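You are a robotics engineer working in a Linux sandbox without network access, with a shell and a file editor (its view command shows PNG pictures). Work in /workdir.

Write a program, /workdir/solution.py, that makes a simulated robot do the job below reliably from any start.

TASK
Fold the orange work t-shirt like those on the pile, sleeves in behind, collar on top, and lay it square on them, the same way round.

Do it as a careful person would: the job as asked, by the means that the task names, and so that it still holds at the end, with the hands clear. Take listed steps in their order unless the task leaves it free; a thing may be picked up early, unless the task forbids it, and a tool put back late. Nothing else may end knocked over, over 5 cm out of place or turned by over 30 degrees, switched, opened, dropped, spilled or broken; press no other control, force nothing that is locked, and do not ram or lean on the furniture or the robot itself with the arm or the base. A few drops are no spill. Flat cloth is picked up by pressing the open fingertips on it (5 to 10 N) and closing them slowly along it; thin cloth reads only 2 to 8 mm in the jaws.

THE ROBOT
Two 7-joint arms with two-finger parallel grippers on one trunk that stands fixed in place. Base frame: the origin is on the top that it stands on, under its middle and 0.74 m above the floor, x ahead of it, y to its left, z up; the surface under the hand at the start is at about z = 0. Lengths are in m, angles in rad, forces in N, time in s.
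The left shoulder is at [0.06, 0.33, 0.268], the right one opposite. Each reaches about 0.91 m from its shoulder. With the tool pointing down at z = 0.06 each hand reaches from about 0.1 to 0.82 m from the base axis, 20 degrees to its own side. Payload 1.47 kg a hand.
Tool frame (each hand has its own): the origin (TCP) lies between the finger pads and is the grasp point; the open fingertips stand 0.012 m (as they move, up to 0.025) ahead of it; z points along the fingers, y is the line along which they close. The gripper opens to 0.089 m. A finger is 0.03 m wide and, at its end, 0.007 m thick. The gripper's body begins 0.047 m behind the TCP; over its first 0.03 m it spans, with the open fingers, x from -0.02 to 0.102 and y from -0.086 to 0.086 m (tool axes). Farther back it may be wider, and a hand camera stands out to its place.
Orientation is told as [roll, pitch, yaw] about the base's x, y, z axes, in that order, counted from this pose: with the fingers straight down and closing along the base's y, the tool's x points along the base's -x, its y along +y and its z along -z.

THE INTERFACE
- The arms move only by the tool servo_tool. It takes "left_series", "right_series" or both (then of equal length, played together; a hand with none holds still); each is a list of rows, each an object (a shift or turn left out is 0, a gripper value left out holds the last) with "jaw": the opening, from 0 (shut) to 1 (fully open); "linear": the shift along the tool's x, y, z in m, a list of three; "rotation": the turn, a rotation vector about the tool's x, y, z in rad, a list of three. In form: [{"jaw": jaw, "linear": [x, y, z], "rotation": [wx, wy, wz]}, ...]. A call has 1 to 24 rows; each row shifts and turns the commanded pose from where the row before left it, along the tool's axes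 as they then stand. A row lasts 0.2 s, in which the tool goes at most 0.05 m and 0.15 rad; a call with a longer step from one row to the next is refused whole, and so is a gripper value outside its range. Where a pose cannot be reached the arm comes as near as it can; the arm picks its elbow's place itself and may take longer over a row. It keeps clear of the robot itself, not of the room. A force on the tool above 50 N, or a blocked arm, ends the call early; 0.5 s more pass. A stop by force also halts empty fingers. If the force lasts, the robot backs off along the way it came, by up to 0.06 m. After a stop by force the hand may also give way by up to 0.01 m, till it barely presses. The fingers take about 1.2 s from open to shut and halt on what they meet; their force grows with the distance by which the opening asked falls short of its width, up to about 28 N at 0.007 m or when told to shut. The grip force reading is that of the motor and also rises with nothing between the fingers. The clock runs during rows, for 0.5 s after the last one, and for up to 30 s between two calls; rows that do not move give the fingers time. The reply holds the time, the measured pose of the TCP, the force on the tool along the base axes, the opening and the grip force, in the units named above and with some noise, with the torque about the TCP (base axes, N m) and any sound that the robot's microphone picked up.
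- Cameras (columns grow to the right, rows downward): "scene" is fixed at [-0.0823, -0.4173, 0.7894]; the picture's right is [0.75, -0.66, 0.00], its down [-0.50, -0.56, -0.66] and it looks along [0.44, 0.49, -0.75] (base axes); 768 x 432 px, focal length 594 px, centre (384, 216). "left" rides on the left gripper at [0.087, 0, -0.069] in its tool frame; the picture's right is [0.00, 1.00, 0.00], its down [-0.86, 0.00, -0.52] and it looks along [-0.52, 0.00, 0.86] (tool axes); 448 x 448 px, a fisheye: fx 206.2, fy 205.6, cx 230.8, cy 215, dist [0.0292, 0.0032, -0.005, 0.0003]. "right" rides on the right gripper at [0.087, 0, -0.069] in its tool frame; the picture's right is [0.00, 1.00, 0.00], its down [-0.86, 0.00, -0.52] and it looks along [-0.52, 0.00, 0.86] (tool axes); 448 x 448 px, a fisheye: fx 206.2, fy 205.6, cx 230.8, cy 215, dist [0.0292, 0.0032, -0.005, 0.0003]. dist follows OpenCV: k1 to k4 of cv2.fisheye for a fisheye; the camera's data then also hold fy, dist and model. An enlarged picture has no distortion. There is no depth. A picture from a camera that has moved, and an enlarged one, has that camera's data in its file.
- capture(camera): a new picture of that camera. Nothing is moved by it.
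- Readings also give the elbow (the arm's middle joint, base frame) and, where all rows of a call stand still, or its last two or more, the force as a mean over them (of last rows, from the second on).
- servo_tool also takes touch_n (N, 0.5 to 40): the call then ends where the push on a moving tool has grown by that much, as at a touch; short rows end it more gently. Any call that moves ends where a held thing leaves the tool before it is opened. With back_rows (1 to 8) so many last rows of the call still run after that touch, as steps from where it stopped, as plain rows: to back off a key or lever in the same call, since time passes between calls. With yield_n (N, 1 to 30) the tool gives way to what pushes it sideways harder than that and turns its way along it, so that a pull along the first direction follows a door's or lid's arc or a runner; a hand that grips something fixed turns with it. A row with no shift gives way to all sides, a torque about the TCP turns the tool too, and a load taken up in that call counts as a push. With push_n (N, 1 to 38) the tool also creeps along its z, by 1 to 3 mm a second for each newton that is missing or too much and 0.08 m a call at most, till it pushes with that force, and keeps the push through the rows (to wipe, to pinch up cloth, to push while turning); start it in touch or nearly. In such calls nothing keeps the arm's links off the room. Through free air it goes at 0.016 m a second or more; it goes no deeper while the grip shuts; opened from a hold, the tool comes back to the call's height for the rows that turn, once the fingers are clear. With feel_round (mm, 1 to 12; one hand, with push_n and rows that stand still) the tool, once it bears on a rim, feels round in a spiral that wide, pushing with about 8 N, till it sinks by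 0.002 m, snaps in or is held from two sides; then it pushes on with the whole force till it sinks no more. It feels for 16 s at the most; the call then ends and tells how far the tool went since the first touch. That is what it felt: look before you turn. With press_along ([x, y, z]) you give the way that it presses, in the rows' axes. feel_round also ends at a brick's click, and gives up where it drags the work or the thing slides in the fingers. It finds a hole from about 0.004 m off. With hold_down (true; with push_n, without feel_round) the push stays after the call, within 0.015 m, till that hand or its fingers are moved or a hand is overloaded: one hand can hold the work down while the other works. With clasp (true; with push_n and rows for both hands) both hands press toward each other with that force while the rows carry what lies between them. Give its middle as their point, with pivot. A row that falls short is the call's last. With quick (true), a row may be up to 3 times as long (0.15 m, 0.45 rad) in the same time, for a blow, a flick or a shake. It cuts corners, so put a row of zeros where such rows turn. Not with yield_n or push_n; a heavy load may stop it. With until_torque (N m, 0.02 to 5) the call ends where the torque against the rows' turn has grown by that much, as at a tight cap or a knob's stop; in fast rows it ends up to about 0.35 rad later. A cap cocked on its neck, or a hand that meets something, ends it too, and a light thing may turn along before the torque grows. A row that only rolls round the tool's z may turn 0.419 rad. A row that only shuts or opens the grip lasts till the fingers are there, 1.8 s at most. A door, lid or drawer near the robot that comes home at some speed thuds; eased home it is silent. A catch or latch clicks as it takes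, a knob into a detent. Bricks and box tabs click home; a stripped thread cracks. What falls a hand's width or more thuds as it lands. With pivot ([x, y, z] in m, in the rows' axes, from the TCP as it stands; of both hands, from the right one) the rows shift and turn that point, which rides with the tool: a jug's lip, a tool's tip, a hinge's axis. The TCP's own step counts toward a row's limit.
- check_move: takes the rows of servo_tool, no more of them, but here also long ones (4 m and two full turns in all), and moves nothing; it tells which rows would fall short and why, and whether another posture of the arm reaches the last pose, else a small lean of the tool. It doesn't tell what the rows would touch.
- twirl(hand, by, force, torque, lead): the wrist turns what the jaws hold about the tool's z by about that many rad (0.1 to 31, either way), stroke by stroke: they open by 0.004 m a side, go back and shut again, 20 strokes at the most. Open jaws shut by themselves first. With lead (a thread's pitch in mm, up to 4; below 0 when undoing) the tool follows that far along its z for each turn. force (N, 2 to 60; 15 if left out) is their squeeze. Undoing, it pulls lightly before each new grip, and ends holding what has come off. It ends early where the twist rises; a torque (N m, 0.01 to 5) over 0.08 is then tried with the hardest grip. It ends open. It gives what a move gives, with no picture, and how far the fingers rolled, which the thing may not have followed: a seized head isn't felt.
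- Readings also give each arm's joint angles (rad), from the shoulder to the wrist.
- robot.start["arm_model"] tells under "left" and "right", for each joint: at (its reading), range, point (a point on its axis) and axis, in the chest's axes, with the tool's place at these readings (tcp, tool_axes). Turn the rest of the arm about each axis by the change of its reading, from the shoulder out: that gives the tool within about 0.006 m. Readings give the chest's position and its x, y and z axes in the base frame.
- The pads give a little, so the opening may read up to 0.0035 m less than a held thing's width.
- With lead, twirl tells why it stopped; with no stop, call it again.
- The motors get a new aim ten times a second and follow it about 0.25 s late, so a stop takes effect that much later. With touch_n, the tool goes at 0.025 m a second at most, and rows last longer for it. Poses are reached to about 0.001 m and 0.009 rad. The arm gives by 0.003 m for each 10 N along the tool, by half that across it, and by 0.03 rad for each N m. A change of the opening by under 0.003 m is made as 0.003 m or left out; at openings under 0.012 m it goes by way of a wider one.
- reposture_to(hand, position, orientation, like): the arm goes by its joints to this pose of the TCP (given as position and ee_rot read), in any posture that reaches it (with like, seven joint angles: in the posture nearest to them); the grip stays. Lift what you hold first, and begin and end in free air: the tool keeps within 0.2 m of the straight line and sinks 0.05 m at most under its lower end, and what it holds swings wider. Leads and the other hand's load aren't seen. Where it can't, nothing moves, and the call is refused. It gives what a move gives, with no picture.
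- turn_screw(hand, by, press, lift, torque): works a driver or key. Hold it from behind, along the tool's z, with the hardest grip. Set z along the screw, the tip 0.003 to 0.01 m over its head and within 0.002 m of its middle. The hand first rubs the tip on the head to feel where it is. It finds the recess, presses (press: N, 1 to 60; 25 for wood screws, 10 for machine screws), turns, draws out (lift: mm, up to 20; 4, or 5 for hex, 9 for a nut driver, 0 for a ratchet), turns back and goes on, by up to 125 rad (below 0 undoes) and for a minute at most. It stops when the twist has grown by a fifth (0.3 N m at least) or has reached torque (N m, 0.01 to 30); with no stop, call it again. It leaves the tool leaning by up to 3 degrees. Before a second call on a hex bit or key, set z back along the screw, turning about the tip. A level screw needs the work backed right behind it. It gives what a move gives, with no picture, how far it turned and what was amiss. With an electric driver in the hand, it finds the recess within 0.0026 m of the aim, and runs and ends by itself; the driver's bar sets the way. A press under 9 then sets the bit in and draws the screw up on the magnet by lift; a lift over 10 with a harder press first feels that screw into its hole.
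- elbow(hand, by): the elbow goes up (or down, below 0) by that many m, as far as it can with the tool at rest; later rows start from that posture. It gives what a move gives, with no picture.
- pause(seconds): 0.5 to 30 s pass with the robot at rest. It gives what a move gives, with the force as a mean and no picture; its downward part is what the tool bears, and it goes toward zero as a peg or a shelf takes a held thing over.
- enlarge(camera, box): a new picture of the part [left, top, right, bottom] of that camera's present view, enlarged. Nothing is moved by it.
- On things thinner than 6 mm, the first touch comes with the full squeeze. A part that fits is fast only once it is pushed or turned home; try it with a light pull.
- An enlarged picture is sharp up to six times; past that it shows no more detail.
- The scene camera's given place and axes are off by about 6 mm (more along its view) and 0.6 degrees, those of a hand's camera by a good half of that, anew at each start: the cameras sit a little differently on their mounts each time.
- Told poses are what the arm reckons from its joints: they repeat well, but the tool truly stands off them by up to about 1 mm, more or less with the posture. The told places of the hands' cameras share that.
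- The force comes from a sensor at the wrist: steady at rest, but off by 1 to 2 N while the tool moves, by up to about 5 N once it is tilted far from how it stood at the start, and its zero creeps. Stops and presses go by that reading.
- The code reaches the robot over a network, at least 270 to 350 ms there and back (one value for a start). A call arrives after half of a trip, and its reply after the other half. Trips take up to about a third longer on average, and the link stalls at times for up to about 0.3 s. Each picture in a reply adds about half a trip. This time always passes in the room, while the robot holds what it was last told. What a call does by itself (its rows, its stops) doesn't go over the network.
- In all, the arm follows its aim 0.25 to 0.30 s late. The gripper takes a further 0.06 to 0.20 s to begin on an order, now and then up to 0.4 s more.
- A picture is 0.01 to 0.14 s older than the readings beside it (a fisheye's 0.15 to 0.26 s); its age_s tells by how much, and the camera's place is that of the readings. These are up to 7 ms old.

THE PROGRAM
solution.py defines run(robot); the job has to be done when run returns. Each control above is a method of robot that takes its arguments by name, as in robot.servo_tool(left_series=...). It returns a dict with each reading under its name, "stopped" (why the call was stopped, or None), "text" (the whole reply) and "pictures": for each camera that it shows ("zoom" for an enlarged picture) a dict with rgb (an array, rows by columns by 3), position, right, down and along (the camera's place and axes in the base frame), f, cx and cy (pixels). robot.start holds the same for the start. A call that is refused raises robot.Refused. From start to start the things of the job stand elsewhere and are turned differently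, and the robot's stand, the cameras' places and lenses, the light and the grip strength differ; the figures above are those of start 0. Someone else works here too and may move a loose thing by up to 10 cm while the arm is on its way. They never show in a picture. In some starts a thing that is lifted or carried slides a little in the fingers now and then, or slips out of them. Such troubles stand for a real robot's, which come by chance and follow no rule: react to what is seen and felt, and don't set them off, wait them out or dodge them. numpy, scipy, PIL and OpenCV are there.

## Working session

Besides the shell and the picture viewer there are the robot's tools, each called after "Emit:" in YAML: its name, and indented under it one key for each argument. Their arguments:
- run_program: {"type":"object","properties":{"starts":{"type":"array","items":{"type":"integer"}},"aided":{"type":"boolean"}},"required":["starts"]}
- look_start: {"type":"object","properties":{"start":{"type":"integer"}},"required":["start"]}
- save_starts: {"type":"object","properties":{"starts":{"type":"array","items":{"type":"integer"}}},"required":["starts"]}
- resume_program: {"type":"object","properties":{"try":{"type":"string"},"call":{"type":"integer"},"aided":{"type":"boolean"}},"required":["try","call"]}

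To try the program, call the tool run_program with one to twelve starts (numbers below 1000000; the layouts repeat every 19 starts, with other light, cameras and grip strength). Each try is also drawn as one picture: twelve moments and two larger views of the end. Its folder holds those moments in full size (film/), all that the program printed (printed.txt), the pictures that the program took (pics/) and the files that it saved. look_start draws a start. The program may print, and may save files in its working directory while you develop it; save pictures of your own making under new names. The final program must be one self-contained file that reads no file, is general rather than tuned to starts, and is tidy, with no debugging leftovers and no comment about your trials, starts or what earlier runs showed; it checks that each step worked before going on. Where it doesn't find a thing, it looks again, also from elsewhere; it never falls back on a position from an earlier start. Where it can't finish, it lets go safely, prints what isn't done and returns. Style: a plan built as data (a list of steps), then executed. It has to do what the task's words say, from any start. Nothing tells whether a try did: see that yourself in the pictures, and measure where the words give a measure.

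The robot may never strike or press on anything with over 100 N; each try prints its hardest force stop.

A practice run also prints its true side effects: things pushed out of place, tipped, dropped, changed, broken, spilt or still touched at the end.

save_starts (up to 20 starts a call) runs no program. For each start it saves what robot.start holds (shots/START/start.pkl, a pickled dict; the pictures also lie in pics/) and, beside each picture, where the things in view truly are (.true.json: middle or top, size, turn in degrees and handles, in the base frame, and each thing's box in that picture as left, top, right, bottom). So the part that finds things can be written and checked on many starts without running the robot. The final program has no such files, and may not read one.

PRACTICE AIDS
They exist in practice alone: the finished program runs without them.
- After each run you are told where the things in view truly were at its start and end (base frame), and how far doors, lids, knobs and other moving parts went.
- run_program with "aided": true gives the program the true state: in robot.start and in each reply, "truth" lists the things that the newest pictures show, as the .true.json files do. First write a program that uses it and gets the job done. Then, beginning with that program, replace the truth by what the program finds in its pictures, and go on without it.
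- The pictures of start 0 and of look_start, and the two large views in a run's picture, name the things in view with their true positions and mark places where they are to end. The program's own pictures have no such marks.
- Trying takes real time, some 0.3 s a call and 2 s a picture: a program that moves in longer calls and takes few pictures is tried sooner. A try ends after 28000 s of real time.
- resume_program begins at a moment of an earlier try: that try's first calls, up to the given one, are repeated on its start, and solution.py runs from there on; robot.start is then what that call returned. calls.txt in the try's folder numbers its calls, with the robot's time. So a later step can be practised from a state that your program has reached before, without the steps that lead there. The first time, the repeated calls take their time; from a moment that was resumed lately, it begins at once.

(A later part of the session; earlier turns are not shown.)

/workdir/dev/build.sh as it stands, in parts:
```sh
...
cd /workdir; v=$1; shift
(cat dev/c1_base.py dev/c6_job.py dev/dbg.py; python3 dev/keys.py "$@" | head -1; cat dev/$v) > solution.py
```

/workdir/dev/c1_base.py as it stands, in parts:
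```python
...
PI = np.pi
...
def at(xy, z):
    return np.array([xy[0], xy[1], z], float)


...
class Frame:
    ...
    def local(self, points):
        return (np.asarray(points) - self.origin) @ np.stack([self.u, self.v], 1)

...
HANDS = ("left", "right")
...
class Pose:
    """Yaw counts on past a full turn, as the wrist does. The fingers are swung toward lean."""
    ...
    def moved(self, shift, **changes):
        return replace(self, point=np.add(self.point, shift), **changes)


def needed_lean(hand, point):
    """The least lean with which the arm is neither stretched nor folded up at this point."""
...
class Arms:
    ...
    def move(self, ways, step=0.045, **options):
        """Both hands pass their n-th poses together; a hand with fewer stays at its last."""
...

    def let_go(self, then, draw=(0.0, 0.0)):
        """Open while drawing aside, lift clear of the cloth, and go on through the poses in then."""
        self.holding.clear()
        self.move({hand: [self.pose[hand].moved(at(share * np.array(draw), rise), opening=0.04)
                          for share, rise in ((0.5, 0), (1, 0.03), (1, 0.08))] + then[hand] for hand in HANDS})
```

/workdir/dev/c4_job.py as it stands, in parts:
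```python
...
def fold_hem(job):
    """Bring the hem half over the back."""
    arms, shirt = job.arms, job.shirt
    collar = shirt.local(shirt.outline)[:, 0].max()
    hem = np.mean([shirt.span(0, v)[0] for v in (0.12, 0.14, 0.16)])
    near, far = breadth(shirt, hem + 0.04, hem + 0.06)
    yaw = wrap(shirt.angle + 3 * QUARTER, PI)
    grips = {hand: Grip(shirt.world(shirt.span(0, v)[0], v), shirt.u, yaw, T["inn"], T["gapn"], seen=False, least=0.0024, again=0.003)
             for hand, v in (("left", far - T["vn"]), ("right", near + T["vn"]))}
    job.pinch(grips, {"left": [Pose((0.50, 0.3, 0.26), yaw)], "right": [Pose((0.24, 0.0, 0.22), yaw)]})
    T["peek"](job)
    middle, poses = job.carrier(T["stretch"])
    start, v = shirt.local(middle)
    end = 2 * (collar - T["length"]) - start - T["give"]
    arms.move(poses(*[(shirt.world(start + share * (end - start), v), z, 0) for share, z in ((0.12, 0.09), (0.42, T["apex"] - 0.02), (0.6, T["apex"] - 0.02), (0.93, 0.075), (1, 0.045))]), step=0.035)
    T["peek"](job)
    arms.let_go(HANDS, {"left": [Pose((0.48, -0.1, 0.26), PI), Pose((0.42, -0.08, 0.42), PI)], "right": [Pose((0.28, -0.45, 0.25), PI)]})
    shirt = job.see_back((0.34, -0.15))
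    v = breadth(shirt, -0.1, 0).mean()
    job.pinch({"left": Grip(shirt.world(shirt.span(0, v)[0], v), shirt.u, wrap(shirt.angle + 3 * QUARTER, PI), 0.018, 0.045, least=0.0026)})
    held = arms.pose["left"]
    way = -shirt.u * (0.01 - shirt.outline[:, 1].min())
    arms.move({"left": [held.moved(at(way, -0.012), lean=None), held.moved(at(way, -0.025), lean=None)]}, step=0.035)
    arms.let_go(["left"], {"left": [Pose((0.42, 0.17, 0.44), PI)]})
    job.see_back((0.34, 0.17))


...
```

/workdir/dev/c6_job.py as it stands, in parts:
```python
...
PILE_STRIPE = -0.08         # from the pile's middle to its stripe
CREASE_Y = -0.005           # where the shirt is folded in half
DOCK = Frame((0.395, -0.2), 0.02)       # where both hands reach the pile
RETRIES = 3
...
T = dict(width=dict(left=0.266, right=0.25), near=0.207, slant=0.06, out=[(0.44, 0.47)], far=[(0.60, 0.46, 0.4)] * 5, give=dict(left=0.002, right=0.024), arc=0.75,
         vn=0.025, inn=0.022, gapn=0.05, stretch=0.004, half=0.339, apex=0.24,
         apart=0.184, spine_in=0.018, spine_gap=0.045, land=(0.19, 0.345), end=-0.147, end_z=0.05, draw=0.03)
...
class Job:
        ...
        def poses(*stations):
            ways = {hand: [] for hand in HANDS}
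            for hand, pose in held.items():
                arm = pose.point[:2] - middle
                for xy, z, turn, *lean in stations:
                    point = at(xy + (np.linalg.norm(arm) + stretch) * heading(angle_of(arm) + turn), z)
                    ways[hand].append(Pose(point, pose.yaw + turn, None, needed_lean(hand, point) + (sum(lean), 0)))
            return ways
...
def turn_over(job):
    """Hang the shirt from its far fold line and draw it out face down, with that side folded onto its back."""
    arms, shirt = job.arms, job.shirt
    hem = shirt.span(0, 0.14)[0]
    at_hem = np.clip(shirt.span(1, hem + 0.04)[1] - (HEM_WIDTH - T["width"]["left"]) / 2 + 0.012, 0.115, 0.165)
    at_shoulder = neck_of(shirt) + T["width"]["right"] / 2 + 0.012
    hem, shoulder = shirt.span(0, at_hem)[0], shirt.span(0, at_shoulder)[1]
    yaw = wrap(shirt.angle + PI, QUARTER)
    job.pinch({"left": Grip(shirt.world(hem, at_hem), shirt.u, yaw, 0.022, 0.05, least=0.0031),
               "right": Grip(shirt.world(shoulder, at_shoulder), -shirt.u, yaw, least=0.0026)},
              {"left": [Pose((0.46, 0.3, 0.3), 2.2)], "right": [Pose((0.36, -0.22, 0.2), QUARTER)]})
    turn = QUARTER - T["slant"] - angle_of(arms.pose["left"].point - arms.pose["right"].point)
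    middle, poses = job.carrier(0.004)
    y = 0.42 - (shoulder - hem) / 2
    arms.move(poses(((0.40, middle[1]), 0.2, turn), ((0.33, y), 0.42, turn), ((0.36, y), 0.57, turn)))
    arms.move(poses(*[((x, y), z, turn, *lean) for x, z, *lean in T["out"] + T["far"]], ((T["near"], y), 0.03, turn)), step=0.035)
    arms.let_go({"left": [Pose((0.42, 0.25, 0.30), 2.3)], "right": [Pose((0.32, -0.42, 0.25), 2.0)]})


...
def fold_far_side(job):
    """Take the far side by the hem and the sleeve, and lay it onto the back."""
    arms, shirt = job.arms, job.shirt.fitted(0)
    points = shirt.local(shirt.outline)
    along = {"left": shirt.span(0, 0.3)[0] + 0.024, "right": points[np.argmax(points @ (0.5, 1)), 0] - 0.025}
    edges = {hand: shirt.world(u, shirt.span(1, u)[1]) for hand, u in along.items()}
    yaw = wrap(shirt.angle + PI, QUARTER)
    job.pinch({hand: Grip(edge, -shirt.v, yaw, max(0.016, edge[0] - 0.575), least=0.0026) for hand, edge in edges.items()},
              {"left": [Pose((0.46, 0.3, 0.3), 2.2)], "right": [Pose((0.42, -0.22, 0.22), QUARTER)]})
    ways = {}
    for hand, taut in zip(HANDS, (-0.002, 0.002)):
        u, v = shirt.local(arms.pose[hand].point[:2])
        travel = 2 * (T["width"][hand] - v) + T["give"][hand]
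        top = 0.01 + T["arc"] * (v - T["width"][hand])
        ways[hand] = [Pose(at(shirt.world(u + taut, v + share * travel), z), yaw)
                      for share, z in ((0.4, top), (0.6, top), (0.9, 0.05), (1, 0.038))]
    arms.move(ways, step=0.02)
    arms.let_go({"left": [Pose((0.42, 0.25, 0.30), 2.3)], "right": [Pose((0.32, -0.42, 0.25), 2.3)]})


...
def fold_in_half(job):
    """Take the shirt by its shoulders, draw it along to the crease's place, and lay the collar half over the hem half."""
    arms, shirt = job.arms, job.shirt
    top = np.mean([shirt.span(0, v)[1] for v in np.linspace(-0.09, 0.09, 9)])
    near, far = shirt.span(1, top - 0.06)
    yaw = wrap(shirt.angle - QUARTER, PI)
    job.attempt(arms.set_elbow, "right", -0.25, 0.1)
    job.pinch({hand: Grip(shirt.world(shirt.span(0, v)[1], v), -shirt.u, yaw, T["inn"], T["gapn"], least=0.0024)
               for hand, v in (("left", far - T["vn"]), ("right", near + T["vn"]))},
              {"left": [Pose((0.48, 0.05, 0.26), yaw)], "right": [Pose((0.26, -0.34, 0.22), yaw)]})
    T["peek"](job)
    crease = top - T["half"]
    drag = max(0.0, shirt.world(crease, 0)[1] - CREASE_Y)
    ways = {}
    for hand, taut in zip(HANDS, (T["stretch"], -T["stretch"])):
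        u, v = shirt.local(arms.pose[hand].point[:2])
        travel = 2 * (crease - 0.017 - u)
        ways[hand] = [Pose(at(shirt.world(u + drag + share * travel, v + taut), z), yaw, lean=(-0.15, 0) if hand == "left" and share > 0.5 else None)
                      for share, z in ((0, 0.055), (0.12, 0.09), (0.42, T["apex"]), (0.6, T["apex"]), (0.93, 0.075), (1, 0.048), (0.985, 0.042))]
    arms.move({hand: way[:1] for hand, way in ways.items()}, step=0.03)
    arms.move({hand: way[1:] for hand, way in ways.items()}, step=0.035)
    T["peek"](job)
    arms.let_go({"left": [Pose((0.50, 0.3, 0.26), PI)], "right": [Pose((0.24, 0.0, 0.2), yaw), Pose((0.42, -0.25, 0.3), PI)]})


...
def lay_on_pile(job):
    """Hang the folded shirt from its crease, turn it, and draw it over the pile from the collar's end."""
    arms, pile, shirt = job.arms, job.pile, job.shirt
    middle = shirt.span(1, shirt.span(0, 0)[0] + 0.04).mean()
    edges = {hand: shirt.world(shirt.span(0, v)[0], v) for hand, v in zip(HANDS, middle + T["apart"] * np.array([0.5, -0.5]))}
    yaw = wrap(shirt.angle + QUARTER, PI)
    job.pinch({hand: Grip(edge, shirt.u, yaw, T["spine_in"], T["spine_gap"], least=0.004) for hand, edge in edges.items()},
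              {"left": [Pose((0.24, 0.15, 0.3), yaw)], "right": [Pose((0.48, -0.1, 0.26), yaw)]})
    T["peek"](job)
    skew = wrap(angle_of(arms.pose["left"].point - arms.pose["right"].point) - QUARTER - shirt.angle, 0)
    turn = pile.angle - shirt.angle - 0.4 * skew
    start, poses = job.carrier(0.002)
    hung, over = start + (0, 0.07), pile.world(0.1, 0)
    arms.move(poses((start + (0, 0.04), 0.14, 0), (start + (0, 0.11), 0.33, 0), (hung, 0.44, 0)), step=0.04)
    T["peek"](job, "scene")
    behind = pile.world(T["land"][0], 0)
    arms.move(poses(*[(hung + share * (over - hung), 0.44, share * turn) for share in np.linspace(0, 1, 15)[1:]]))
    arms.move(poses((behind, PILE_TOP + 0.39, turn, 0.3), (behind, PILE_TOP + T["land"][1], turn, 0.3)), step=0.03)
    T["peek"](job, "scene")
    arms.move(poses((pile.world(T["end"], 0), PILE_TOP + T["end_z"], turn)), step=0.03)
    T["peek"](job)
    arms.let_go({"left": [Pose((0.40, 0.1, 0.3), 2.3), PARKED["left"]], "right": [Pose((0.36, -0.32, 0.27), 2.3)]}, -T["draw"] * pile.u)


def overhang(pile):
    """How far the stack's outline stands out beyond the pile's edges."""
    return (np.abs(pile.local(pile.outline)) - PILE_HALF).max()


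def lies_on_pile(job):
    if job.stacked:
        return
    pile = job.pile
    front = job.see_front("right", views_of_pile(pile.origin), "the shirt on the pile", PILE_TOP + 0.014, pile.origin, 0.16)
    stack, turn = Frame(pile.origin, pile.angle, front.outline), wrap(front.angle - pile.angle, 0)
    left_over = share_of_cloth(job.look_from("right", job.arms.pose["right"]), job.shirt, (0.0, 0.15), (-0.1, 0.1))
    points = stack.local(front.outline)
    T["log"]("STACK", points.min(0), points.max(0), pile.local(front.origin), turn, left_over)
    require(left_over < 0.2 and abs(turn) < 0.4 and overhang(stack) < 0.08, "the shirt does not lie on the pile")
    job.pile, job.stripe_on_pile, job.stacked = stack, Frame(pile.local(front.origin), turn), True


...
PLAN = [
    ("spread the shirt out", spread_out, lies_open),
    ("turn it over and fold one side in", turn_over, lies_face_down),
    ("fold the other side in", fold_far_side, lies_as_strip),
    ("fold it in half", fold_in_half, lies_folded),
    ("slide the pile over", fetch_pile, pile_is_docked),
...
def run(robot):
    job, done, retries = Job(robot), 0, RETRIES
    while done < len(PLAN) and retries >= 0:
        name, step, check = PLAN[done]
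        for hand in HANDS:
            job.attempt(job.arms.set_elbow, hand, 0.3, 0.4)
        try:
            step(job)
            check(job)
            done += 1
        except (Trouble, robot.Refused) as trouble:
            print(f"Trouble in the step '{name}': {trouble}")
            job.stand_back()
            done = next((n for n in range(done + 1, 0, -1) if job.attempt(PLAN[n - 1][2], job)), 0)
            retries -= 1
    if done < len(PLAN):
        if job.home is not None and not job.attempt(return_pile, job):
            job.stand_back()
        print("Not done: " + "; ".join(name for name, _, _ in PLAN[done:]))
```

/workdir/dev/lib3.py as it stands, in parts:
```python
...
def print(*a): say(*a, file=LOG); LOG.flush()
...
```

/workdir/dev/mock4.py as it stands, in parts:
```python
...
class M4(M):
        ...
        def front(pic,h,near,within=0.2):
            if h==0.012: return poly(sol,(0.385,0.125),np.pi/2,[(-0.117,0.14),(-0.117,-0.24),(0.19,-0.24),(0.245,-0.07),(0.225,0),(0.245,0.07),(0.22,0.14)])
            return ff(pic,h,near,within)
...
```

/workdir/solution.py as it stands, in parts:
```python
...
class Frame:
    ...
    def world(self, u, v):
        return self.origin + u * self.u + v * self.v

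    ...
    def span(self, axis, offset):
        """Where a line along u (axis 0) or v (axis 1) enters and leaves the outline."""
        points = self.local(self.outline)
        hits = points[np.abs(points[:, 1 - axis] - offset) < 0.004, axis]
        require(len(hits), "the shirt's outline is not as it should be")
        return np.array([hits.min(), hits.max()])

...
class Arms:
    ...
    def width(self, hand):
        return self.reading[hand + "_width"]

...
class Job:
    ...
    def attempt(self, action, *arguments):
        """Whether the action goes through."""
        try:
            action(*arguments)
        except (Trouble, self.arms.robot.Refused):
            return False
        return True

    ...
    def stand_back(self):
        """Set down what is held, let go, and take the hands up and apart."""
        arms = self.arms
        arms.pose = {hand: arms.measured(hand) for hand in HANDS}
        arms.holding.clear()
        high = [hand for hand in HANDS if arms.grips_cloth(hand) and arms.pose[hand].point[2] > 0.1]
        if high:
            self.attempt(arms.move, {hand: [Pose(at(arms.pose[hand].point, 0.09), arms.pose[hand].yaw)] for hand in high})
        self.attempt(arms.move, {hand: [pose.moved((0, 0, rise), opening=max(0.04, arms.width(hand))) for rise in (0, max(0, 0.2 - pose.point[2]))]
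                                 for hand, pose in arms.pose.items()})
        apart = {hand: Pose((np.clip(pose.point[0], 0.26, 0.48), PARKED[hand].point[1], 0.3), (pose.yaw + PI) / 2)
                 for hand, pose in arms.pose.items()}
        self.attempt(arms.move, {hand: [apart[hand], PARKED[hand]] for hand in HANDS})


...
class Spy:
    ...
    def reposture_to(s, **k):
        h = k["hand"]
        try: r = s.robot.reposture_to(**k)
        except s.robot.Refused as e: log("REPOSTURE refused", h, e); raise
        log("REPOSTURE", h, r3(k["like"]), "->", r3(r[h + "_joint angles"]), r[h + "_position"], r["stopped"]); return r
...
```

```bash
cd /workdir; cp dev/c1_base.py dev/c1_base_033.py; python3 - <<'EOF'
a = open("dev/c1_base.py").read() + open("dev/c6_job.py").read()
import re
def sub(old, new, n=1):
    global a
    assert a.count(old) >= 1, old
    if n == 1: assert a.count(old) == 1, (a.count(old), old)
    a = a.replace(old, new)

# practice hooks
a = re.sub(r'^ *T\["(peek|log)"\]\(.*\)\n', '', a, flags=re.M)
a = re.sub(r'\nT = dict\(.*?draw=0.03\)\n', '', a, flags=re.S)

sub('''CREASE_Y = -0.005           # where the shirt is folded in half
''', '''FOLDED_WIDTH = {"left": 0.268, "right": 0.25}       # at the hem and at the shoulders, which spread when laid down
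FOLDED_LENGTH = 0.337       # from the crease to the shoulders
CREASE_Y = -0.005           # where the shirt is folded in half
HANDS_APART = 0.184         # the least for two hands side by side
TOLERANCE = 0.025
''')
sub('T["width"]', 'FOLDED_WIDTH', 0)
sub('QUARTER - T["slant"] - angle_of', 'QUARTER - 0.06 - angle_of')
sub('''    arms.move(poses(*[((x, y), z, turn, *lean) for x, z, *lean in T["out"] + T["far"]], ((T["near"], y), 0.03, turn)), step=0.035)
''', '''    hang_still = [((0.60, y), 0.46, turn, 0.4)] * 5
    arms.move(poses(((0.44, y), 0.47, turn), *hang_still, ((0.207, y), 0.03, turn)), step=0.035)
''')
sub('''    for hand, taut in zip(HANDS, (-0.002, 0.002)):
''', '''    for hand, taut, slack in (("left", -0.002, 0.002), ("right", 0.002, 0.024)):
''')
sub('T["give"][hand]', 'slack'); sub('T["arc"]', '0.75')
sub('T["inn"], T["gapn"]', '0.025, 0.05'); sub('T["vn"]', '0.025', 0)
sub('T["half"]', 'FOLDED_LENGTH'); sub('(T["stretch"], -T["stretch"])', '(0.004, -0.004)'); sub('T["apex"]', '0.24', 0)
sub('T["apart"]', 'HANDS_APART'); sub('T["spine_in"], T["spine_gap"]', '0.018, 0.045')
sub('T["land"][0]', '0.19'); sub('T["land"][1]', '0.345'); sub('T["end"]', '-0.147'); sub('T["end_z"]', '0.05')

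sub('''    def let_go(self, then, draw=(0.0, 0.0)):
        """Open while drawing aside, lift clear of the cloth, and go on through the poses in then."""
        self.holding.clear()
        self.move({hand: [self.pose[hand].moved(at(share * np.array(draw), rise), opening=0.04)
                          for share, rise in ((0.5, 0), (1, 0.03), (1, 0.08))] + then[hand] for hand in HANDS})
''', '''    def let_go(self, then, draws=np.zeros((3, 2))):
        """Open and rise clear of the cloth, drawing aside so that none stays on a finger; then pass the poses in then."""
        self.holding.clear()
        ways = {}
        for hand, pose in self.pose.items():
            points = [pose.point + at(draw, rise) for draw, rise in zip(draws, (0, 0.03, 0.08))]
            own_lean = pose.lean - needed_lean(hand, pose.point)
            ways[hand] = [Pose(point, pose.yaw, 0.04, own_lean + needed_lean(hand, point)) for point in points] + then[hand]
        self.move(ways)
''')
sub('''"right": [Pose((0.24, 0.0, 0.2), yaw), Pose((0.42, -0.25, 0.3), PI)]})
''', '''"right": [Pose((0.24, 0.0, 0.2), yaw), Pose((0.42, -0.25, 0.3), PI)]},
                np.outer((0.012, 0.025, 0.06), -shirt.u))
''')
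sub(''', -T["draw"] * pile.u)''', ''',
                np.outer((0.015, 0.03, 0.03), -pile.u))''')
sub('''    points = stack.local(front.outline)
''', '')
sub('''        print("Not done: " + "; ".join(name for name, _, _ in PLAN[done:]))
''', '''        print("Not done: " + "; ".join(name for name, _, _ in PLAN[done:]))
    elif overhang(job.pile) > TOLERANCE:
        print(f"Not done: the shirt is not square on the pile, it stands out by {overhang(job.pile):.3f} m")
''')
assert 'T["' not in a
open("dev/final.py", "w").write(a)
EOF
awk 'length>140{print FILENAME": "FNR": "length}' dev/final.py; wc -l dev/final.py; python3 -m pyflakes dev/final.py 2>&1 | head; cat dev/mock6.py | head -70; sed -n '/^def turn_over/,$p' dev/final.py | head -90
```

```text
dev/final.py: 573: 147
dev/final.py: 650: 146
dev/final.py: 693: 149
dev/final.py: 727: 146
826 dev/final.py
python3.13: No module named pyflakes
# replays the overview pictures of a recorded run through the present solution.py (geometry and checks only)
import sys; sys.path.insert(0,'/workdir/dev')
from mock4 import *
import near
class M6(M4):
    def capture(s,camera):
        st=[f.function for f in inspect.stack()]; r=s.reply()
        if '_peek' in st or 'pinch' in st or camera=='scene': f=None
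        else:
            k=next(k for k in ('lies_folded','lies_as_strip','lies_face_down','lies_open','spread_out','lies_on_pile','see_pile') if k in st)
            q=s.q[k]; f=q.pop(0) if len(q)>1 else q[0]
        r['pictures']={camera:vis.load(f) if f else s.start['pictures'][camera]}; return r
    def reposture_to(s,**k): return s.reply()
def feed(run,n):
    P=sel.pics(run,n); w=lambda pat:[p['file'] for p in P if __import__('re').search(pat,p['where'])]
    B=w('see_back'); S=w('see_stripe')
    return dict(spread_out=w('^spread_out'),lies_open=w('see_shirt'),lies_face_down=B[:1],lies_as_strip=B[1:2],lies_folded=B[2:],see_pile=S[:2],lies_on_pile=S[-1:])
def reach3(m):
    arms={h:kin.Arm(h,m.start) for h in ('left','right')}; q={h:np.array(m.start[h+'_joint angles']) for h in arms}; bad={}
    offs=[(0.125,0,-0.07),(0,0.075,-0.06),(0,-0.075,-0.06),(0.102,0.03,-0.05),(0.102,-0.03,-0.05),(0,0,0),(0,0,-0.15),(0,0,-0.27)]
    for c,P in m.trace:
        E={}
        for h,(p,R) in P.items():
            q0=q[h].copy(); q0[0]+=0.1*(q0[2]-0.3); q0[2]=0.3+0.9*(q0[2]-0.3); q[h],E[h]=arms[h].ik(p,R,q0)
        g=near.gaps(*[near.skeleton(arms[h],q[h]) for h in ('left','right')],n=1)[0]
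        for h,(p,R) in P.items():
            far=max((p+R@np.array(o))[0] for o in offs)
            if E[h]>0.003 or far>0.645 or abs(q[h][6])>2.95 or g[0]<(0.076 if 'cam' in g[1]+g[2] else 0.125):
                bad.setdefault((c,m.names[c],h),[]).append((p.round(2).tolist(),round(E[h],3),round(far,3),round(q[h][6],1),g))
    for k,v in bad.items(): print('  REACH',k,len(v),str(max(v,key=lambda t:t[1]+t[2]-t[4][0])).replace('np.float64',''))
if __name__=='__main__':
    run,n=sys.argv[1],int(sys.argv[2])
    for v in sys.argv[3:] or ['0']:
        m=M6(n,[]); m.q=feed(run,n); m.names={}
        sol=solution(); sol.KEYS={(0,0,0,0):int(v)}; sol.share_of_cloth=lambda *a,**k:0.5; sol.Arms.width=lambda s,h:0.009
        sp=sol.Job.see_pile
        def see_pile(s,near):
            if s.home is None: return sp(s,near)
            try: s.see_stripe(near)
            except sol.Trouble: pass
            s.pile=sol.Frame(near,0.0,np.zeros((3,2))); return s.pile
        sol.Job.see_pile=see_pile
        ss=sol.Job.search
        def search(s,hand,views,find,what):
            if what=='the pile' and s.home is not None: s.arms.move({hand:views[:1]}); return None
            return ss(s,hand,views,find,what)
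        sol.Job.search=search
        sol.run(m); print('calls',m.calls,'time',m.t); reach3(m); print(''.join(l for l in open('log.txt') if l[:4] in('SEEN','PINC')))
def turn_over(job):
    """Hang the shirt from its far fold line and draw it out face down, with that side folded onto its back."""
    arms, shirt = job.arms, job.shirt
    hem = shirt.span(0, 0.14)[0]
    at_hem = np.clip(shirt.span(1, hem + 0.04)[1] - (HEM_WIDTH - FOLDED_WIDTH["left"]) / 2 + 0.012, 0.115, 0.165)
    at_shoulder = neck_of(shirt) + FOLDED_WIDTH["right"] / 2 + 0.012
    hem, shoulder = shirt.span(0, at_hem)[0], shirt.span(0, at_shoulder)[1]
    yaw = wrap(shirt.angle + PI, QUARTER)
    job.pinch({"left": Grip(shirt.world(hem, at_hem), shirt.u, yaw, 0.022, 0.05, least=0.0031),
               "right": Grip(shirt.world(shoulder, at_shoulder), -shirt.u, yaw, least=0.0026)},
              {"left": [Pose((0.46, 0.3, 0.3), 2.2)], "right": [Pose((0.36, -0.22, 0.2), QUARTER)]})
    turn = QUARTER - 0.06 - angle_of(arms.pose["left"].point - arms.pose["right"].point)
    middle, poses = job.carrier(0.004)
    y = 0.42 - (shoulder - hem) / 2
    arms.move(poses(((0.40, middle[1]), 0.2, turn), ((0.33, y), 0.42, turn), ((0.36, y), 0.57, turn)))
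    hang_still = [((0.60, y), 0.46, turn, 0.4)] * 5
    arms.move(poses(((0.44, y), 0.47, turn), *hang_still, ((0.207, y), 0.03, turn)), step=0.035)
    arms.let_go({"left": [Pose((0.42, 0.25, 0.30), 2.3)], "right": [Pose((0.32, -0.42, 0.25), 2.0)]})


def lies_face_down(job, narrowest=0.31, widest=0.42):
    shirt = job.shirt = job.search("left", views_of_shirt(0.08), lambda picture: find_back(picture, (0.38, 0.09)), "the shirt's back")
    breadths = [np.ptp(shirt.span(1, u)) for u in (-0.26, -0.16, 0.0)]
    require(np.ptp(shirt.span(0, 0)) > 0.6 and narrowest < min(breadths) and max(breadths) < widest, "the sides are not folded as they should be")


def fold_far_side(job):
    """Take the far side by the hem and the sleeve, and lay it onto the back."""
    arms, shirt = job.arms, job.shirt.fitted(0)
    points = shirt.local(shirt.outline)
    along = {"left": shirt.span(0, 0.3)[0] + 0.024, "right": points[np.argmax(points @ (0.5, 1)), 0] - 0.025}
    edges = {hand: shirt.world(u, shirt.span(1, u)[1]) for hand, u in along.items()}
    yaw = wrap(shirt.angle + PI, QUARTER)
    job.pinch({hand: Grip(edge, -shirt.v, yaw, max(0.016, edge[0] - 0.575), least=0.0026) for hand, edge in edges.items()},
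              {"left": [Pose((0.46, 0.3, 0.3), 2.2)], "right": [Pose((0.42, -0.22, 0.22), QUARTER)]})
    ways = {}
    for hand, taut, slack in (("left", -0.002, 0.002), ("right", 0.002, 0.024)):
        u, v = shirt.local(arms.pose[hand].point[:2])
        travel = 2 * (FOLDED_WIDTH[hand] - v) + slack
        top = 0.01 + 0.75 * (v - FOLDED_WIDTH[hand])
        ways[hand] = [Pose(at(shirt.world(u + taut, v + share * travel), z), yaw)
                      for share, z in ((0.4, top), (0.6, top), (0.9, 0.05), (1, 0.038))]
    arms.move(ways, step=0.02)
    arms.let_go({"left": [Pose((0.42, 0.25, 0.30), 2.3)], "right": [Pose((0.32, -0.42, 0.25), 2.3)]})


def lies_as_strip(job):
    lies_face_down(job, 0.21, 0.31)


def fold_in_half(job):
    """Take the shirt by its shoulders, draw it along to the crease's place, and lay the collar half over the hem half."""
    arms, shirt = job.arms, job.shirt
    top = np.mean([shirt.span(0, v)[1] for v in np.linspace(-0.09, 0.09, 9)])
    near, far = shirt.span(1, top - 0.06)
    yaw = wrap(shirt.angle - QUARTER, PI)
    job.attempt(arms.set_elbow, "right", -0.25, 0.1)
    job.pinch({hand: Grip(shirt.world(shirt.span(0, v)[1], v), -shirt.u, yaw, 0.025, 0.05, least=0.0024)
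               for hand, v in (("left", far - 0.025), ("right", near + 0.025))},
              {"left": [Pose((0.48, 0.05, 0.26), yaw)], "right": [Pose((0.26, -0.34, 0.22), yaw)]})
    crease = top - FOLDED_LENGTH
    drag = max(0.0, shirt.world(crease, 0)[1] - CREASE_Y)
    ways = {}
    for hand, taut in zip(HANDS, (0.004, -0.004)):
        u, v = shirt.local(arms.pose[hand].point[:2])
        travel = 2 * (crease - 0.017 - u)
        ways[hand] = [Pose(at(shirt.world(u + drag + share * travel, v + taut), z), yaw, lean=(-0.15, 0) if hand == "left" and share > 0.5 else None)
                      for share, z in ((0, 0.055), (0.12, 0.09), (0.42, 0.24), (0.6, 0.24), (0.93, 0.075), (1, 0.048), (0.985, 0.042))]
    arms.move({hand: way[:1] for hand, way in ways.items()}, step=0.03)
    arms.move({hand: way[1:] for hand, way in ways.items()}, step=0.035)
    arms.let_go({"left": [Pose((0.50, 0.3, 0.26), PI)], "right": [Pose((0.24, 0.0, 0.2), yaw), Pose((0.42, -0.25, 0.3), PI)]},
                np.outer((0.012, 0.025, 0.06), -shirt.u))


def lies_folded(job):
    beside_pile = -2.0 if job.pile is None else job.pile.origin[1] + PILE_HALF[1] + 0.018
    shirt = job.shirt = job.see_front("left", views_of_shirt(0.17), "the folded shirt", 0.018, (0.36, 0.11), 0.16, beside_pile)
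    crease = shirt.span(0, 0)[0]
    require(abs(shirt.angle - QUARTER) < 0.5 and -0.17 < crease < -0.05 and np.ptp(shirt.span(1, crease + 0.04)) < 0.34,
            "the shirt is not folded in half as it should be")


def fetch_pile(job):
    """Slide the pile out from beside the right arm's foot, and then along to the dock."""
    dock = Frame((DOCK.origin[0], min(DOCK.origin[1], job.shirt.outline[:, 1].min() - PILE_HALF[1] - 0.04)), DOCK.angle)
    job.see_pile(job.see_pile((0.26, -0.62) if job.pile is None else job.pile.origin).origin)
    job.home = job.home or job.pile
    for _ in range(4):
        pile = job.pile
        if dock.origin[1] - pile.origin[1] < 0.03:
```

```bash
cd /workdir; python3 - <<'EOF'
a = open("dev/final.py").read()
def sub(old, new):
    global a
    assert a.count(old) == 1, (a.count(old), old)
    a = a.replace(old, new)
sub('''        self.attempt(arms.move, {hand: [pose.moved((0, 0, rise), opening=max(0.04, arms.width(hand))) for rise in (0, max(0, 0.2 - pose.point[2]))]
                                 for hand, pose in arms.pose.items()})
''', '''        opened = {hand: replace(pose, opening=max(0.04, arms.width(hand))) for hand, pose in arms.pose.items()}
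        self.attempt(arms.move, {hand: [pose, pose.moved((0, 0, max(0, 0.2 - pose.point[2])))] for hand, pose in opened.items()})
''')
sub('''widest, "the sides are not folded as they should be")''', '''widest,
            "the sides are not folded as they should be")''')
sub('''        ways[hand] = [Pose(at(shirt.world(u + drag + share * travel, v + taut), z), yaw, lean=(-0.15, 0) if hand == "left" and share > 0.5 else None)
                      for share, z in ((0, 0.055), (0.12, 0.09), (0.42, 0.24), (0.6, 0.24), (0.93, 0.075), (1, 0.048), (0.985, 0.042))]
''', '''        ways[hand] = [Pose(at(shirt.world(u + drag + share * travel, v + taut), z), yaw,
                           lean=(-0.15, 0) if hand == "left" and share > 0.5 else None) for share, z in arc]
''')
sub('''    drag = max(0.0, shirt.world(crease, 0)[1] - CREASE_Y)
''', '''    drag = max(0.0, shirt.world(crease, 0)[1] - CREASE_Y)
    arc = ((0, 0.055), (0.12, 0.09), (0.42, 0.24), (0.6, 0.24), (0.93, 0.075), (1, 0.048), (0.985, 0.042))
''')
sub('''    edges = {hand: shirt.world(shirt.span(0, v)[0], v) for hand, v in zip(HANDS, middle + HANDS_APART * np.array([0.5, -0.5]))}
''', '''    across = {"left": middle + HANDS_APART / 2, "right": middle - HANDS_APART / 2}
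    edges = {hand: shirt.world(shirt.span(0, v)[0], v) for hand, v in across.items()}
''')
open("dev/final.py", "w").write(a)
EOF
awk 'length>136{print FILENAME": "FNR": "length": "$0}' dev/final.py
(cat dev/final.py; echo "T={}"; cat dev/dbg.py; echo "KEYS={}; VARIANTS=[{}]") > solution.py; cd tmp/m; python3 ../../dev/mock7.py 026 9 0 2>&1 | cut -c1-250
```

```text
dev/final.py: 362: 140:             self.reading = self.robot.reposture_to(hand=hand, position=list(map(float, pose.point)), orientation=turned.tolist(), like=like)
dev/final.py: 729: 146:     require(job.pile is not None and distance(job.see_pile(job.pile.origin).origin, DOCK.origin) < 0.09, "the pile is not in reach of both hands")
variant 0 {}
Not done: the shirt is not square on the pile, it stands out by 0.550 m
calls 79 time 232.74999999999994
PINCH {'right': ([0.393, -0.168], 'fix 0.000', None)}
PINCH {'left': ([0.171, -0.166], 'fix 0.000', None)}
SEEN see_front [0.385, 0.018] -87.3 deg box [-0.432, -0.238] [0.257, 0.259]
PINCH {'left': ([0.524, 0.418], 'fix 0.000', [-0.393, 0.158]), 'right': ([0.512, -0.187], 'fix 0.000', [0.211, 0.118])}
PINCH {'left': ([0.561, 0.388], 'fix 0.000', [-0.316, 0.158]), 'right': ([0.552, -0.17], 'fix 0.000', [0.242, 0.168])}
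PINCH {'left': ([0.432, -0.231], 'fix 0.000', [0.31, 0.095]), 'right': ([0.224, -0.211], 'fix 0.000', [0.299, -0.113])}
SEEN see_front [0.346, 0.136] 90.2 deg box [-0.107, -0.197] [0.244, 0.129]
SEEN see_front [0.184, -0.701] 5.9 deg box [-0.09, -0.136] [0.257, 0.136]
SEEN see_pile [0.264, -0.693] 5.9 deg box [-0.17, -0.136] [0.177, 0.136]
SEEN see_front [0.184, -0.701] 5.9 deg box [-0.09, -0.136] [0.257, 0.136]
SEEN see_pile [0.264, -0.693] 5.9 deg box [-0.17, -0.136] [0.177, 0.136]
SEEN see_front [0.346, 0.136] 90.2 deg box [-0.107, -0.197] [0.244, 0.129]
PINCH {'left': ([0.265, 0.05], 'fix 0.000', [-0.085, 0.081]), 'right': ([0.449, 0.048], 'fix 0.000', [-0.088, -0.103])}
SEEN see_front [0.315, -0.201] -0.9 deg box [-0.103, -0.15] [0.263, 0.139]
```

```bash
cd /workdir; python3 - <<'EOF'
a = open("dev/final.py").read()
def sub(old, new):
    global a
    assert a.count(old) == 1, (a.count(old), old)
    a = a.replace(old, new)
sub('''            self.reading = self.robot.reposture_to(hand=hand, position=list(map(float, pose.point)), orientation=turned.tolist(), like=like)
''', '''            self.reading = self.robot.reposture_to(hand=hand, position=list(map(float, pose.point)),
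                                                   orientation=turned.tolist(), like=like)
''')
sub(''' < 0.09, "the pile is not in reach of both hands")''', ''' < 0.09,
            "the pile is not in reach of both hands")''')
open("dev/final.py", "w").write(a)
EOF
cp dev/final.py solution.py; cp dev/final.py dev/final_040.py; python3 -c "import runpy; runpy.run_path('solution.py')"
```

```text
(no output)
```

Emit:
run_program:
  starts: [1142,1143,1144,1147,1150,1152,1158,1167,1175,1178,1183,1191]

```text
start 1142: the program ran to its end; ended at 212 s after 92 calls; force stops 0; side effects: none; picture: runs/040_start1142/film.png
truly, at the start (base frame, m): orange work t-shirt middle [0.257, -0.159, 0.017], its own corners (two of the hem, then the upper outer ends) [[0.384, 0.103, 0.002], [0.033, -0.191, 0.002], [0.483, -0.314, 0.002], [0.253, -0.08, 0.07]], the middle of its top edge [0.306, -0.198, 0.04], 35% lying open; folded orange t-shirt middle [0.212, -0.627, 0.029], turned -95.0 degrees; folded orange t-shirt middle [0.217, -0.629, 0.009], turned -98.0 degrees
truly, at the end (base frame, m): orange work t-shirt middle [0.348, 0.093, 0.01], its own corners (two of the hem, then the upper outer ends) [[0.294, 0.413, 0.028], [0.31, 0.435, 0.025], [0.628, -0.014, 0.001], [0.399, -0.116, 0.019]], the middle of its top edge [0.3, -0.2, 0.002], 55% lying open; folded orange t-shirt middle [0.212, -0.627, 0.029], turned -95.0 degrees; folded orange t-shirt middle [0.217, -0.629, 0.009], turned -98.0 degrees
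Trouble in the step 'turn it over and fold one side in': the sides are not folded as they should be
Trouble in the step 'spread the shirt out': the right hand did not get there
Trouble in the step 'spread the shirt out': the right hand did not get there
Trouble in the step 'spread the shirt out': the right hand did not get there
Not done: spread the shirt out; turn it over and fold one side in; fold the other side in; fold it in half; slide the pile over; lay the shirt on the pile; slide the pile back

start 1143: the program ran to its end; ended at 305 s after 113 calls; force stops 0; side effects: none; picture: runs/040_start1143/film.png
truly, at the start (base frame, m): orange work t-shirt middle [0.227, -0.158, 0.017], its own corners (two of the hem, then the upper outer ends) [[0.46, 0.019, 0.002], [0.013, -0.084, 0.002], [0.359, -0.398, 0.002], [0.26, -0.085, 0.07]], the middle of its top edge [0.253, -0.215, 0.04], 35% lying open; folded orange t-shirt middle [0.208, -0.585, 0.029], turned -95.0 degrees; folded orange t-shirt middle [0.213, -0.588, 0.009], turned -97.0 degrees
truly, at the end (base frame, m): orange work t-shirt middle [0.188, -0.593, 0.051], its own corners (two of the hem, then the upper outer ends) [[0.326, -0.563, 0.048], [0.304, -0.646, 0.058], [0.254, -0.67, 0.051], [0.303, -0.613, 0.047]], the middle of its top edge [0.365, -0.609, 0.041], 29% lying open; folded orange t-shirt middle [0.208, -0.586, 0.029], turned -94.0 degrees; folded orange t-shirt middle [0.218, -0.594, 0.009], turned -95.0 degrees

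start 1144: the program ran to its end; ended at 280 s after 106 calls; force stops 0; side effects: none; picture: runs/040_start1144/film.png
truly, at the start (base frame, m): orange work t-shirt middle [0.234, -0.158, 0.017], its own corners (two of the hem, then the upper outer ends) [[0.352, 0.109, 0.002], [0.011, -0.198, 0.002], [0.466, -0.305, 0.002], [0.227, -0.079, 0.07]], the middle of its top edge [0.284, -0.196, 0.04], 35% lying open; folded orange t-shirt middle [0.304, -0.689, 0.029], turned -82.0 degrees; folded orange t-shirt middle [0.307, -0.677, 0.009], turned -84.0 degrees
truly, at the end (base frame, m): orange work t-shirt middle [0.299, -0.692, 0.052], its own corners (two of the hem, then the upper outer ends) [[0.408, -0.637, 0.046], [0.412, -0.723, 0.051], [0.406, -0.796, 0.049], [0.393, -0.7, 0.054]], the middle of its top edge [0.492, -0.667, 0.041], 31% lying open; folded orange t-shirt middle [0.308, -0.687, 0.029], turned -83.0 degrees; folded orange t-shirt middle [0.312, -0.681, 0.009], turned -84.0 degrees

start 1147: the program ran to its end; ended at 310 s after 111 calls; force stops 0; side effects: none; picture: runs/040_start1147/film.png
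truly, at the start (base frame, m): orange work t-shirt middle [0.192, -0.135, 0.017], its own corners (two of the hem, then the upper outer ends) [[0.311, 0.132, 0.002], [-0.031, -0.174, 0.002], [0.423, -0.282, 0.002], [0.186, -0.055, 0.07]], the middle of its top edge [0.242, -0.172, 0.04], 35% lying open; folded orange t-shirt middle [0.229, -0.594, 0.029], turned -82.0 degrees; folded orange t-shirt middle [0.231, -0.582, 0.009], turned -85.0 degrees
truly, at the end (base frame, m): orange work t-shirt middle [0.21, -0.596, 0.051], its own corners (two of the hem, then the upper outer ends) [[0.339, -0.547, 0.056], [0.351, -0.623, 0.051], [0.26, -0.69, 0.061], [0.315, -0.611, 0.054]], the middle of its top edge [0.388, -0.562, 0.041], 29% lying open; folded orange t-shirt middle [0.226, -0.593, 0.029], turned -82.0 degrees; folded orange t-shirt middle [0.234, -0.585, 0.009], turned -83.0 degrees

start 1150: the program ran to its end; ended at 296 s after 114 calls; force stops 0; side effects: none; picture: runs/040_start1150/film.png
truly, at the start (base frame, m): orange work t-shirt middle [0.233, -0.147, 0.017], its own corners (two of the hem, then the upper outer ends) [[0.355, 0.118, 0.002], [0.01, -0.183, 0.002], [0.463, -0.297, 0.002], [0.228, -0.067, 0.07]], the middle of its top edge [0.283, -0.185, 0.04], 35% lying open; folded orange t-shirt middle [0.166, -0.571, 0.029], turned -92.0 degrees; folded orange t-shirt middle [0.171, -0.57, 0.009], turned -95.0 degrees
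truly, at the end (base frame, m): orange work t-shirt middle [0.141, -0.578, 0.051], its own corners (two of the hem, then the upper outer ends) [[0.252, -0.537, 0.046], [0.232, -0.621, 0.057], [0.191, -0.69, 0.056], [0.24, -0.533, 0.047]], the middle of its top edge [0.332, -0.6, 0.041], 31% lying open; folded orange t-shirt middle [0.171, -0.571, 0.029], turned -92.0 degrees; folded orange t-shirt middle [0.181, -0.576, 0.009], turned -93.0 degrees

start 1152: the program ran to its end; ended at 274 s after 108 calls; force stops 0; side effects: none; picture: runs/040_start1152/film.png
truly, at the start (base frame, m): orange work t-shirt middle [0.254, -0.155, 0.017], its own corners (two of the hem, then the upper outer ends) [[0.328, 0.128, 0.002], [0.04, -0.229, 0.002], [0.506, -0.263, 0.002], [0.235, -0.077, 0.07]], the middle of its top edge [0.309, -0.184, 0.04], 35% lying open; folded orange t-shirt middle [0.285, -0.665, 0.029], turned -99.0 degrees; folded orange t-shirt middle [0.29, -0.663, 0.009], turned -101.0 degrees
truly, at the end (base frame, m): orange work t-shirt middle [0.252, -0.685, 0.052], its own corners (two of the hem, then the upper outer ends) [[0.39, -0.669, 0.046], [0.36, -0.745, 0.057], [0.283, -0.771, 0.05], [0.347, -0.707, 0.054]], the middle of its top edge [0.434, -0.736, 0.041], 29% lying open; folded orange t-shirt middle [0.294, -0.665, 0.029], turned -98.0 degrees; folded orange t-shirt middle [0.298, -0.672, 0.009], turned -99.0 degrees
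Not done: the shirt is not square on the pile, it stands out by 0.028 m

start 1158: the program ran to its end; ended at 293 s after 113 calls; force stops 0; side effects: none; picture: runs/040_start1158/film.png
truly, at the start (base frame, m): orange work t-shirt middle [0.218, -0.139, 0.017], its own corners (two of the hem, then the upper outer ends) [[0.374, 0.108, 0.002], [-0.008, -0.146, 0.002], [0.426, -0.318, 0.002], [0.223, -0.059, 0.07]], the middle of its top edge [0.262, -0.183, 0.04], 35% lying open; folded orange t-shirt middle [0.205, -0.596, 0.029], turned -92.0 degrees; folded orange t-shirt middle [0.21, -0.596, 0.009], turned -95.0 degrees
truly, at the end (base frame, m): orange work t-shirt middle [0.192, -0.609, 0.052], its own corners (two of the hem, then the upper outer ends) [[0.328, -0.575, 0.053], [0.306, -0.67, 0.05], [0.272, -0.71, 0.049], [0.308, -0.596, 0.063]], the middle of its top edge [0.378, -0.619, 0.041], 30% lying open; folded orange t-shirt middle [0.207, -0.598, 0.029], turned -91.0 degrees; folded orange t-shirt middle [0.218, -0.601, 0.009], turned -92.0 degrees

start 1167: the program ran to its end; ended at 299 s after 115 calls; force stops 0; side effects: none; picture: runs/040_start1167/film.png
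truly, at the start (base frame, m): orange work t-shirt middle [0.237, -0.145, 0.017], its own corners (two of the hem, then the upper outer ends) [[0.363, 0.118, 0.002], [0.013, -0.178, 0.002], [0.464, -0.298, 0.002], [0.233, -0.065, 0.07]], the middle of its top edge [0.286, -0.184, 0.04], 35% lying open; folded orange t-shirt middle [0.247, -0.686, 0.029], turned -105.0 degrees; folded orange t-shirt middle [0.25, -0.678, 0.009], turned -108.0 degrees
truly, at the end (base frame, m): orange work t-shirt middle [0.218, -0.687, 0.052], its own corners (two of the hem, then the upper outer ends) [[0.35, -0.686, 0.053], [0.331, -0.756, 0.049], [0.233, -0.807, 0.054], [0.306, -0.714, 0.045]], the middle of its top edge [0.388, -0.752, 0.041], 29% lying open; folded orange t-shirt middle [0.249, -0.68, 0.029], turned -105.0 degrees; folded orange t-shirt middle [0.256, -0.681, 0.009], turned -106.0 degrees

start 1175: the program ran to its end; ended at 300 s after 111 calls; force stops 0; side effects: none; picture: runs/040_start1175/film.png
truly, at the start (base frame, m): orange work t-shirt middle [0.246, -0.125, 0.017], its own corners (two of the hem, then the upper outer ends) [[0.438, 0.095, 0.002], [0.021, -0.096, 0.002], [0.423, -0.334, 0.002], [0.263, -0.047, 0.07]], the middle of its top edge [0.282, -0.175, 0.04], 35% lying open; folded orange t-shirt middle [0.312, -0.628, 0.029], turned -82.0 degrees; folded orange t-shirt middle [0.314, -0.616, 0.009], turned -85.0 degrees
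truly, at the end (base frame, m): orange work t-shirt middle [0.302, -0.632, 0.051], its own corners (two of the hem, then the upper outer ends) [[0.424, -0.588, 0.047], [0.456, -0.683, 0.048], [0.355, -0.722, 0.064], [0.405, -0.65, 0.054]], the middle of its top edge [0.485, -0.603, 0.041], 29% lying open; folded orange t-shirt middle [0.314, -0.625, 0.029], turned -83.0 degrees; folded orange t-shirt middle [0.321, -0.618, 0.009], turned -84.0 degrees

start 1178: the program ran to its end; ended at 310 s after 114 calls; force stops 0; side effects: none; picture: runs/040_start1178/film.png
truly, at the start (base frame, m): orange work t-shirt middle [0.244, -0.136, 0.017], its own corners (two of the hem, then the upper outer ends) [[0.412, 0.103, 0.002], [0.017, -0.131, 0.002], [0.442, -0.325, 0.002], [0.253, -0.057, 0.07]], the middle of its top edge [0.286, -0.182, 0.04], 35% lying open; folded orange t-shirt middle [0.266, -0.59, 0.029], turned -106.0 degrees; folded orange t-shirt middle [0.269, -0.58, 0.009], turned -109.0 degrees
truly, at the end (base frame, m): orange work t-shirt middle [0.25, -0.587, 0.051], its own corners (two of the hem, then the upper outer ends) [[0.374, -0.564, 0.045], [0.353, -0.662, 0.056], [0.3, -0.706, 0.049], [0.375, -0.575, 0.056]], the middle of its top edge [0.433, -0.645, 0.041], 31% lying open; folded orange t-shirt middle [0.266, -0.588, 0.029], turned -106.0 degrees; folded orange t-shirt middle [0.273, -0.587, 0.009], turned -107.0 degrees

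start 1183: the program ran to its end; ended at 274 s after 107 calls; force stops 0; side effects: none; picture: runs/040_start1183/film.png
truly, at the start (base frame, m): orange work t-shirt middle [0.246, -0.171, 0.017], its own corners (two of the hem, then the upper outer ends) [[0.383, 0.087, 0.002], [0.02, -0.194, 0.002], [0.466, -0.334, 0.002], [0.245, -0.091, 0.07]], the middle of its top edge [0.293, -0.212, 0.04], 35% lying open; folded orange t-shirt middle [0.307, -0.7, 0.029], turned -91.0 degrees; folded orange t-shirt middle [0.312, -0.698, 0.009], turned -94.0 degrees
truly, at the end (base frame, m): orange work t-shirt middle [0.299, -0.711, 0.051], its own corners (two of the hem, then the upper outer ends) [[0.43, -0.667, 0.053], [0.407, -0.761, 0.059], [0.382, -0.81, 0.049], [0.405, -0.724, 0.05]], the middle of its top edge [0.476, -0.725, 0.041], 30% lying open; folded orange t-shirt middle [0.307, -0.7, 0.029], turned -91.0 degrees; folded orange t-shirt middle [0.312, -0.703, 0.009], turned -92.0 degrees

start 1191: the program ran to its end; ended at 288 s after 107 calls; force stops 0; side effects: none; picture: runs/040_start1191/film.png
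truly, at the start (base frame, m): orange work t-shirt middle [0.231, -0.15, 0.017], its own corners (two of the hem, then the upper outer ends) [[0.35, 0.117, 0.002], [0.008, -0.188, 0.002], [0.462, -0.297, 0.002], [0.225, -0.07, 0.07]], the middle of its top edge [0.281, -0.187, 0.04], 35% lying open; folded orange t-shirt middle [0.298, -0.676, 0.029], turned -108.0 degrees; folded orange t-shirt middle [0.301, -0.664, 0.009], turned -111.0 degrees
truly, at the end (base frame, m): orange work t-shirt middle [0.286, -0.678, 0.051], its own corners (two of the hem, then the upper outer ends) [[0.401, -0.663, 0.045], [0.368, -0.744, 0.046], [0.362, -0.775, 0.047], [0.407, -0.703, 0.048]], the middle of its top edge [0.468, -0.756, 0.041], 32% lying open; folded orange t-shirt middle [0.299, -0.674, 0.029], turned -108.0 degrees; folded orange t-shirt middle [0.3, -0.668, 0.009], turned -109.0 degrees
```

```bash
cd /workdir; ls runs/040_start1143 runs/040_start1143/pics | tr '\n' ' '; cat runs/040_start1143/printed.txt; cat dev/lat.py | head -40; cat dev/vis.py | head -30
```

```text
runs/040_start1143: calls.txt film film.png pics printed.txt solution.py  runs/040_start1143/pics: 000_left.json 000_left.png 000_right.json 000_right.png 000_scene.json 000_scene.png 003_left.json 003_left.png 007_right.json 007_right.png 012_left.json 012_left.png 015_left.json 015_left.png 027_left.json 027_left.png 030_left.json 030_left.png 033_left.json 033_left.png 035_left.json 035_left.png 036_right.json 036_right.png 048_left.json 048_left.png 052_left.json 052_left.png 053_right.json 053_right.png 062_left.json 062_left.png 066_left.json 066_left.png 067_right.json 067_right.png 077_left.json 077_left.png 080_right.json 080_right.png 083_right.json 083_right.png 085_right.json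 085_right.png 087_right.json 087_right.png 097_right.json 097_right.png 107_right.json 107_right.png 108_right.json 108_right.png 109_left.json 109_left.png 112_left.json 112_left.png 114_right.json 114_right.png 125_right.json 125_right.png 126_right.json 126_right.png 127_right.json 127_right.png 136_right.json 136_right.png 144_right.json 144_right.png 145_right.json 145_right.png import sys; sys.path.insert(0,'/workdir/dev')
from meas2 import *
run=sys.argv[1]
for s in starts_of(run):
    P=pics(run,s); p=last(P,'lies_on_pile')
    if not p: continue
    L=open('/workdir/runs/%s_start%s/log.txt'%(run,s)).read().split('\n')
    i=max(k for k,l in enumerate(L) if l.startswith('== lay_on_pile'))
    hands=[eval(re.search(r'\[.*?\]',L[i+k]).group()) for k in (1,2)]
    seen=[l for l in L[:i] if l.startswith('SEEN see_pile')][-1]
    o=eval(re.search(r'\[.*?\]',seen).group()); a=float(re.search(r'\] (\S+) deg',seen).group(1))
    c,ang=max(p['pile'],key=lambda t:t[0][2]); f=Frame(c[:2],np.radians(ang))
    pin=[l for l in L if l.startswith('PINCH')][-1]
    w=[re.search(r' w (\S+)',L[i+k]).group(1) for k in (1,2)]
    print(s,'pile err',mm(f.local(np.array(o))),'%.1f'%(a-ang),'hands',[mm(f.local(np.array(h[:2]))) for h in hands],w,pin[6:])
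import numpy as np, cv2, json, pickle
def project(pic, P):
    d = P - np.asarray(pic['position'])
    x, y, z = d @ np.asarray(pic['right']), d @ np.asarray(pic['down']), d @ np.asarray(pic['along'])
    fy = pic.get('fy', pic['f'])
    if pic.get('model') == 'fisheye':
        r = np.hypot(x, y) + 1e-12
        t = np.arctan2(r, z); k = pic['dist']
        td = t * (1 + k[0]*t**2 + k[1]*t**4 + k[2]*t**6 + k[3]*t**8)
        u, v = pic['cx'] + pic['f']*td*x/r, pic['cy'] + fy*td*y/r
        ok = t < 1.25
    else:
        zz = np.maximum(z, 1e-6)
        u, v = pic['cx'] + pic['f']*x/zz, pic['cy'] + fy*y/zz
        ok = z > 0
    return u, v, ok
def ortho(pic, z=0.0, x0=-0.2, x1=0.9, y0=-1.1, y1=0.8, res=0.002):
    xs = np.arange(x1, x0, -res); ys = np.arange(y1, y0, -res)
    X, Y = np.meshgrid(xs, ys, indexing='ij')
    u, v, ok = project(pic, np.stack([X, Y, np.full_like(X, z)], -1))
    u[~ok] = -10
    return cv2.remap(pic['rgb'], u.astype('f4'), v.astype('f4'), cv2.INTER_CUBIC)
def grid(im, x1=0.9, y1=0.8, res=0.002, step=0.1):
    im = im.copy(); h, w = im.shape[:2]
    for x in np.arange(-1, 1.5, step):
        r = int(round((x1-x)/res))
        if 0 <= r < h:
            cv2.putText(im, '%.1f'%x, (0, r), 0, 0.4, (255,255,0), 1)
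            for y in np.arange(-1.5, 1.5, step):
                c = int(round((y1-y)/res)); cv2.drawMarker(im, (c, r), (0,255,255), 0, 5)
```

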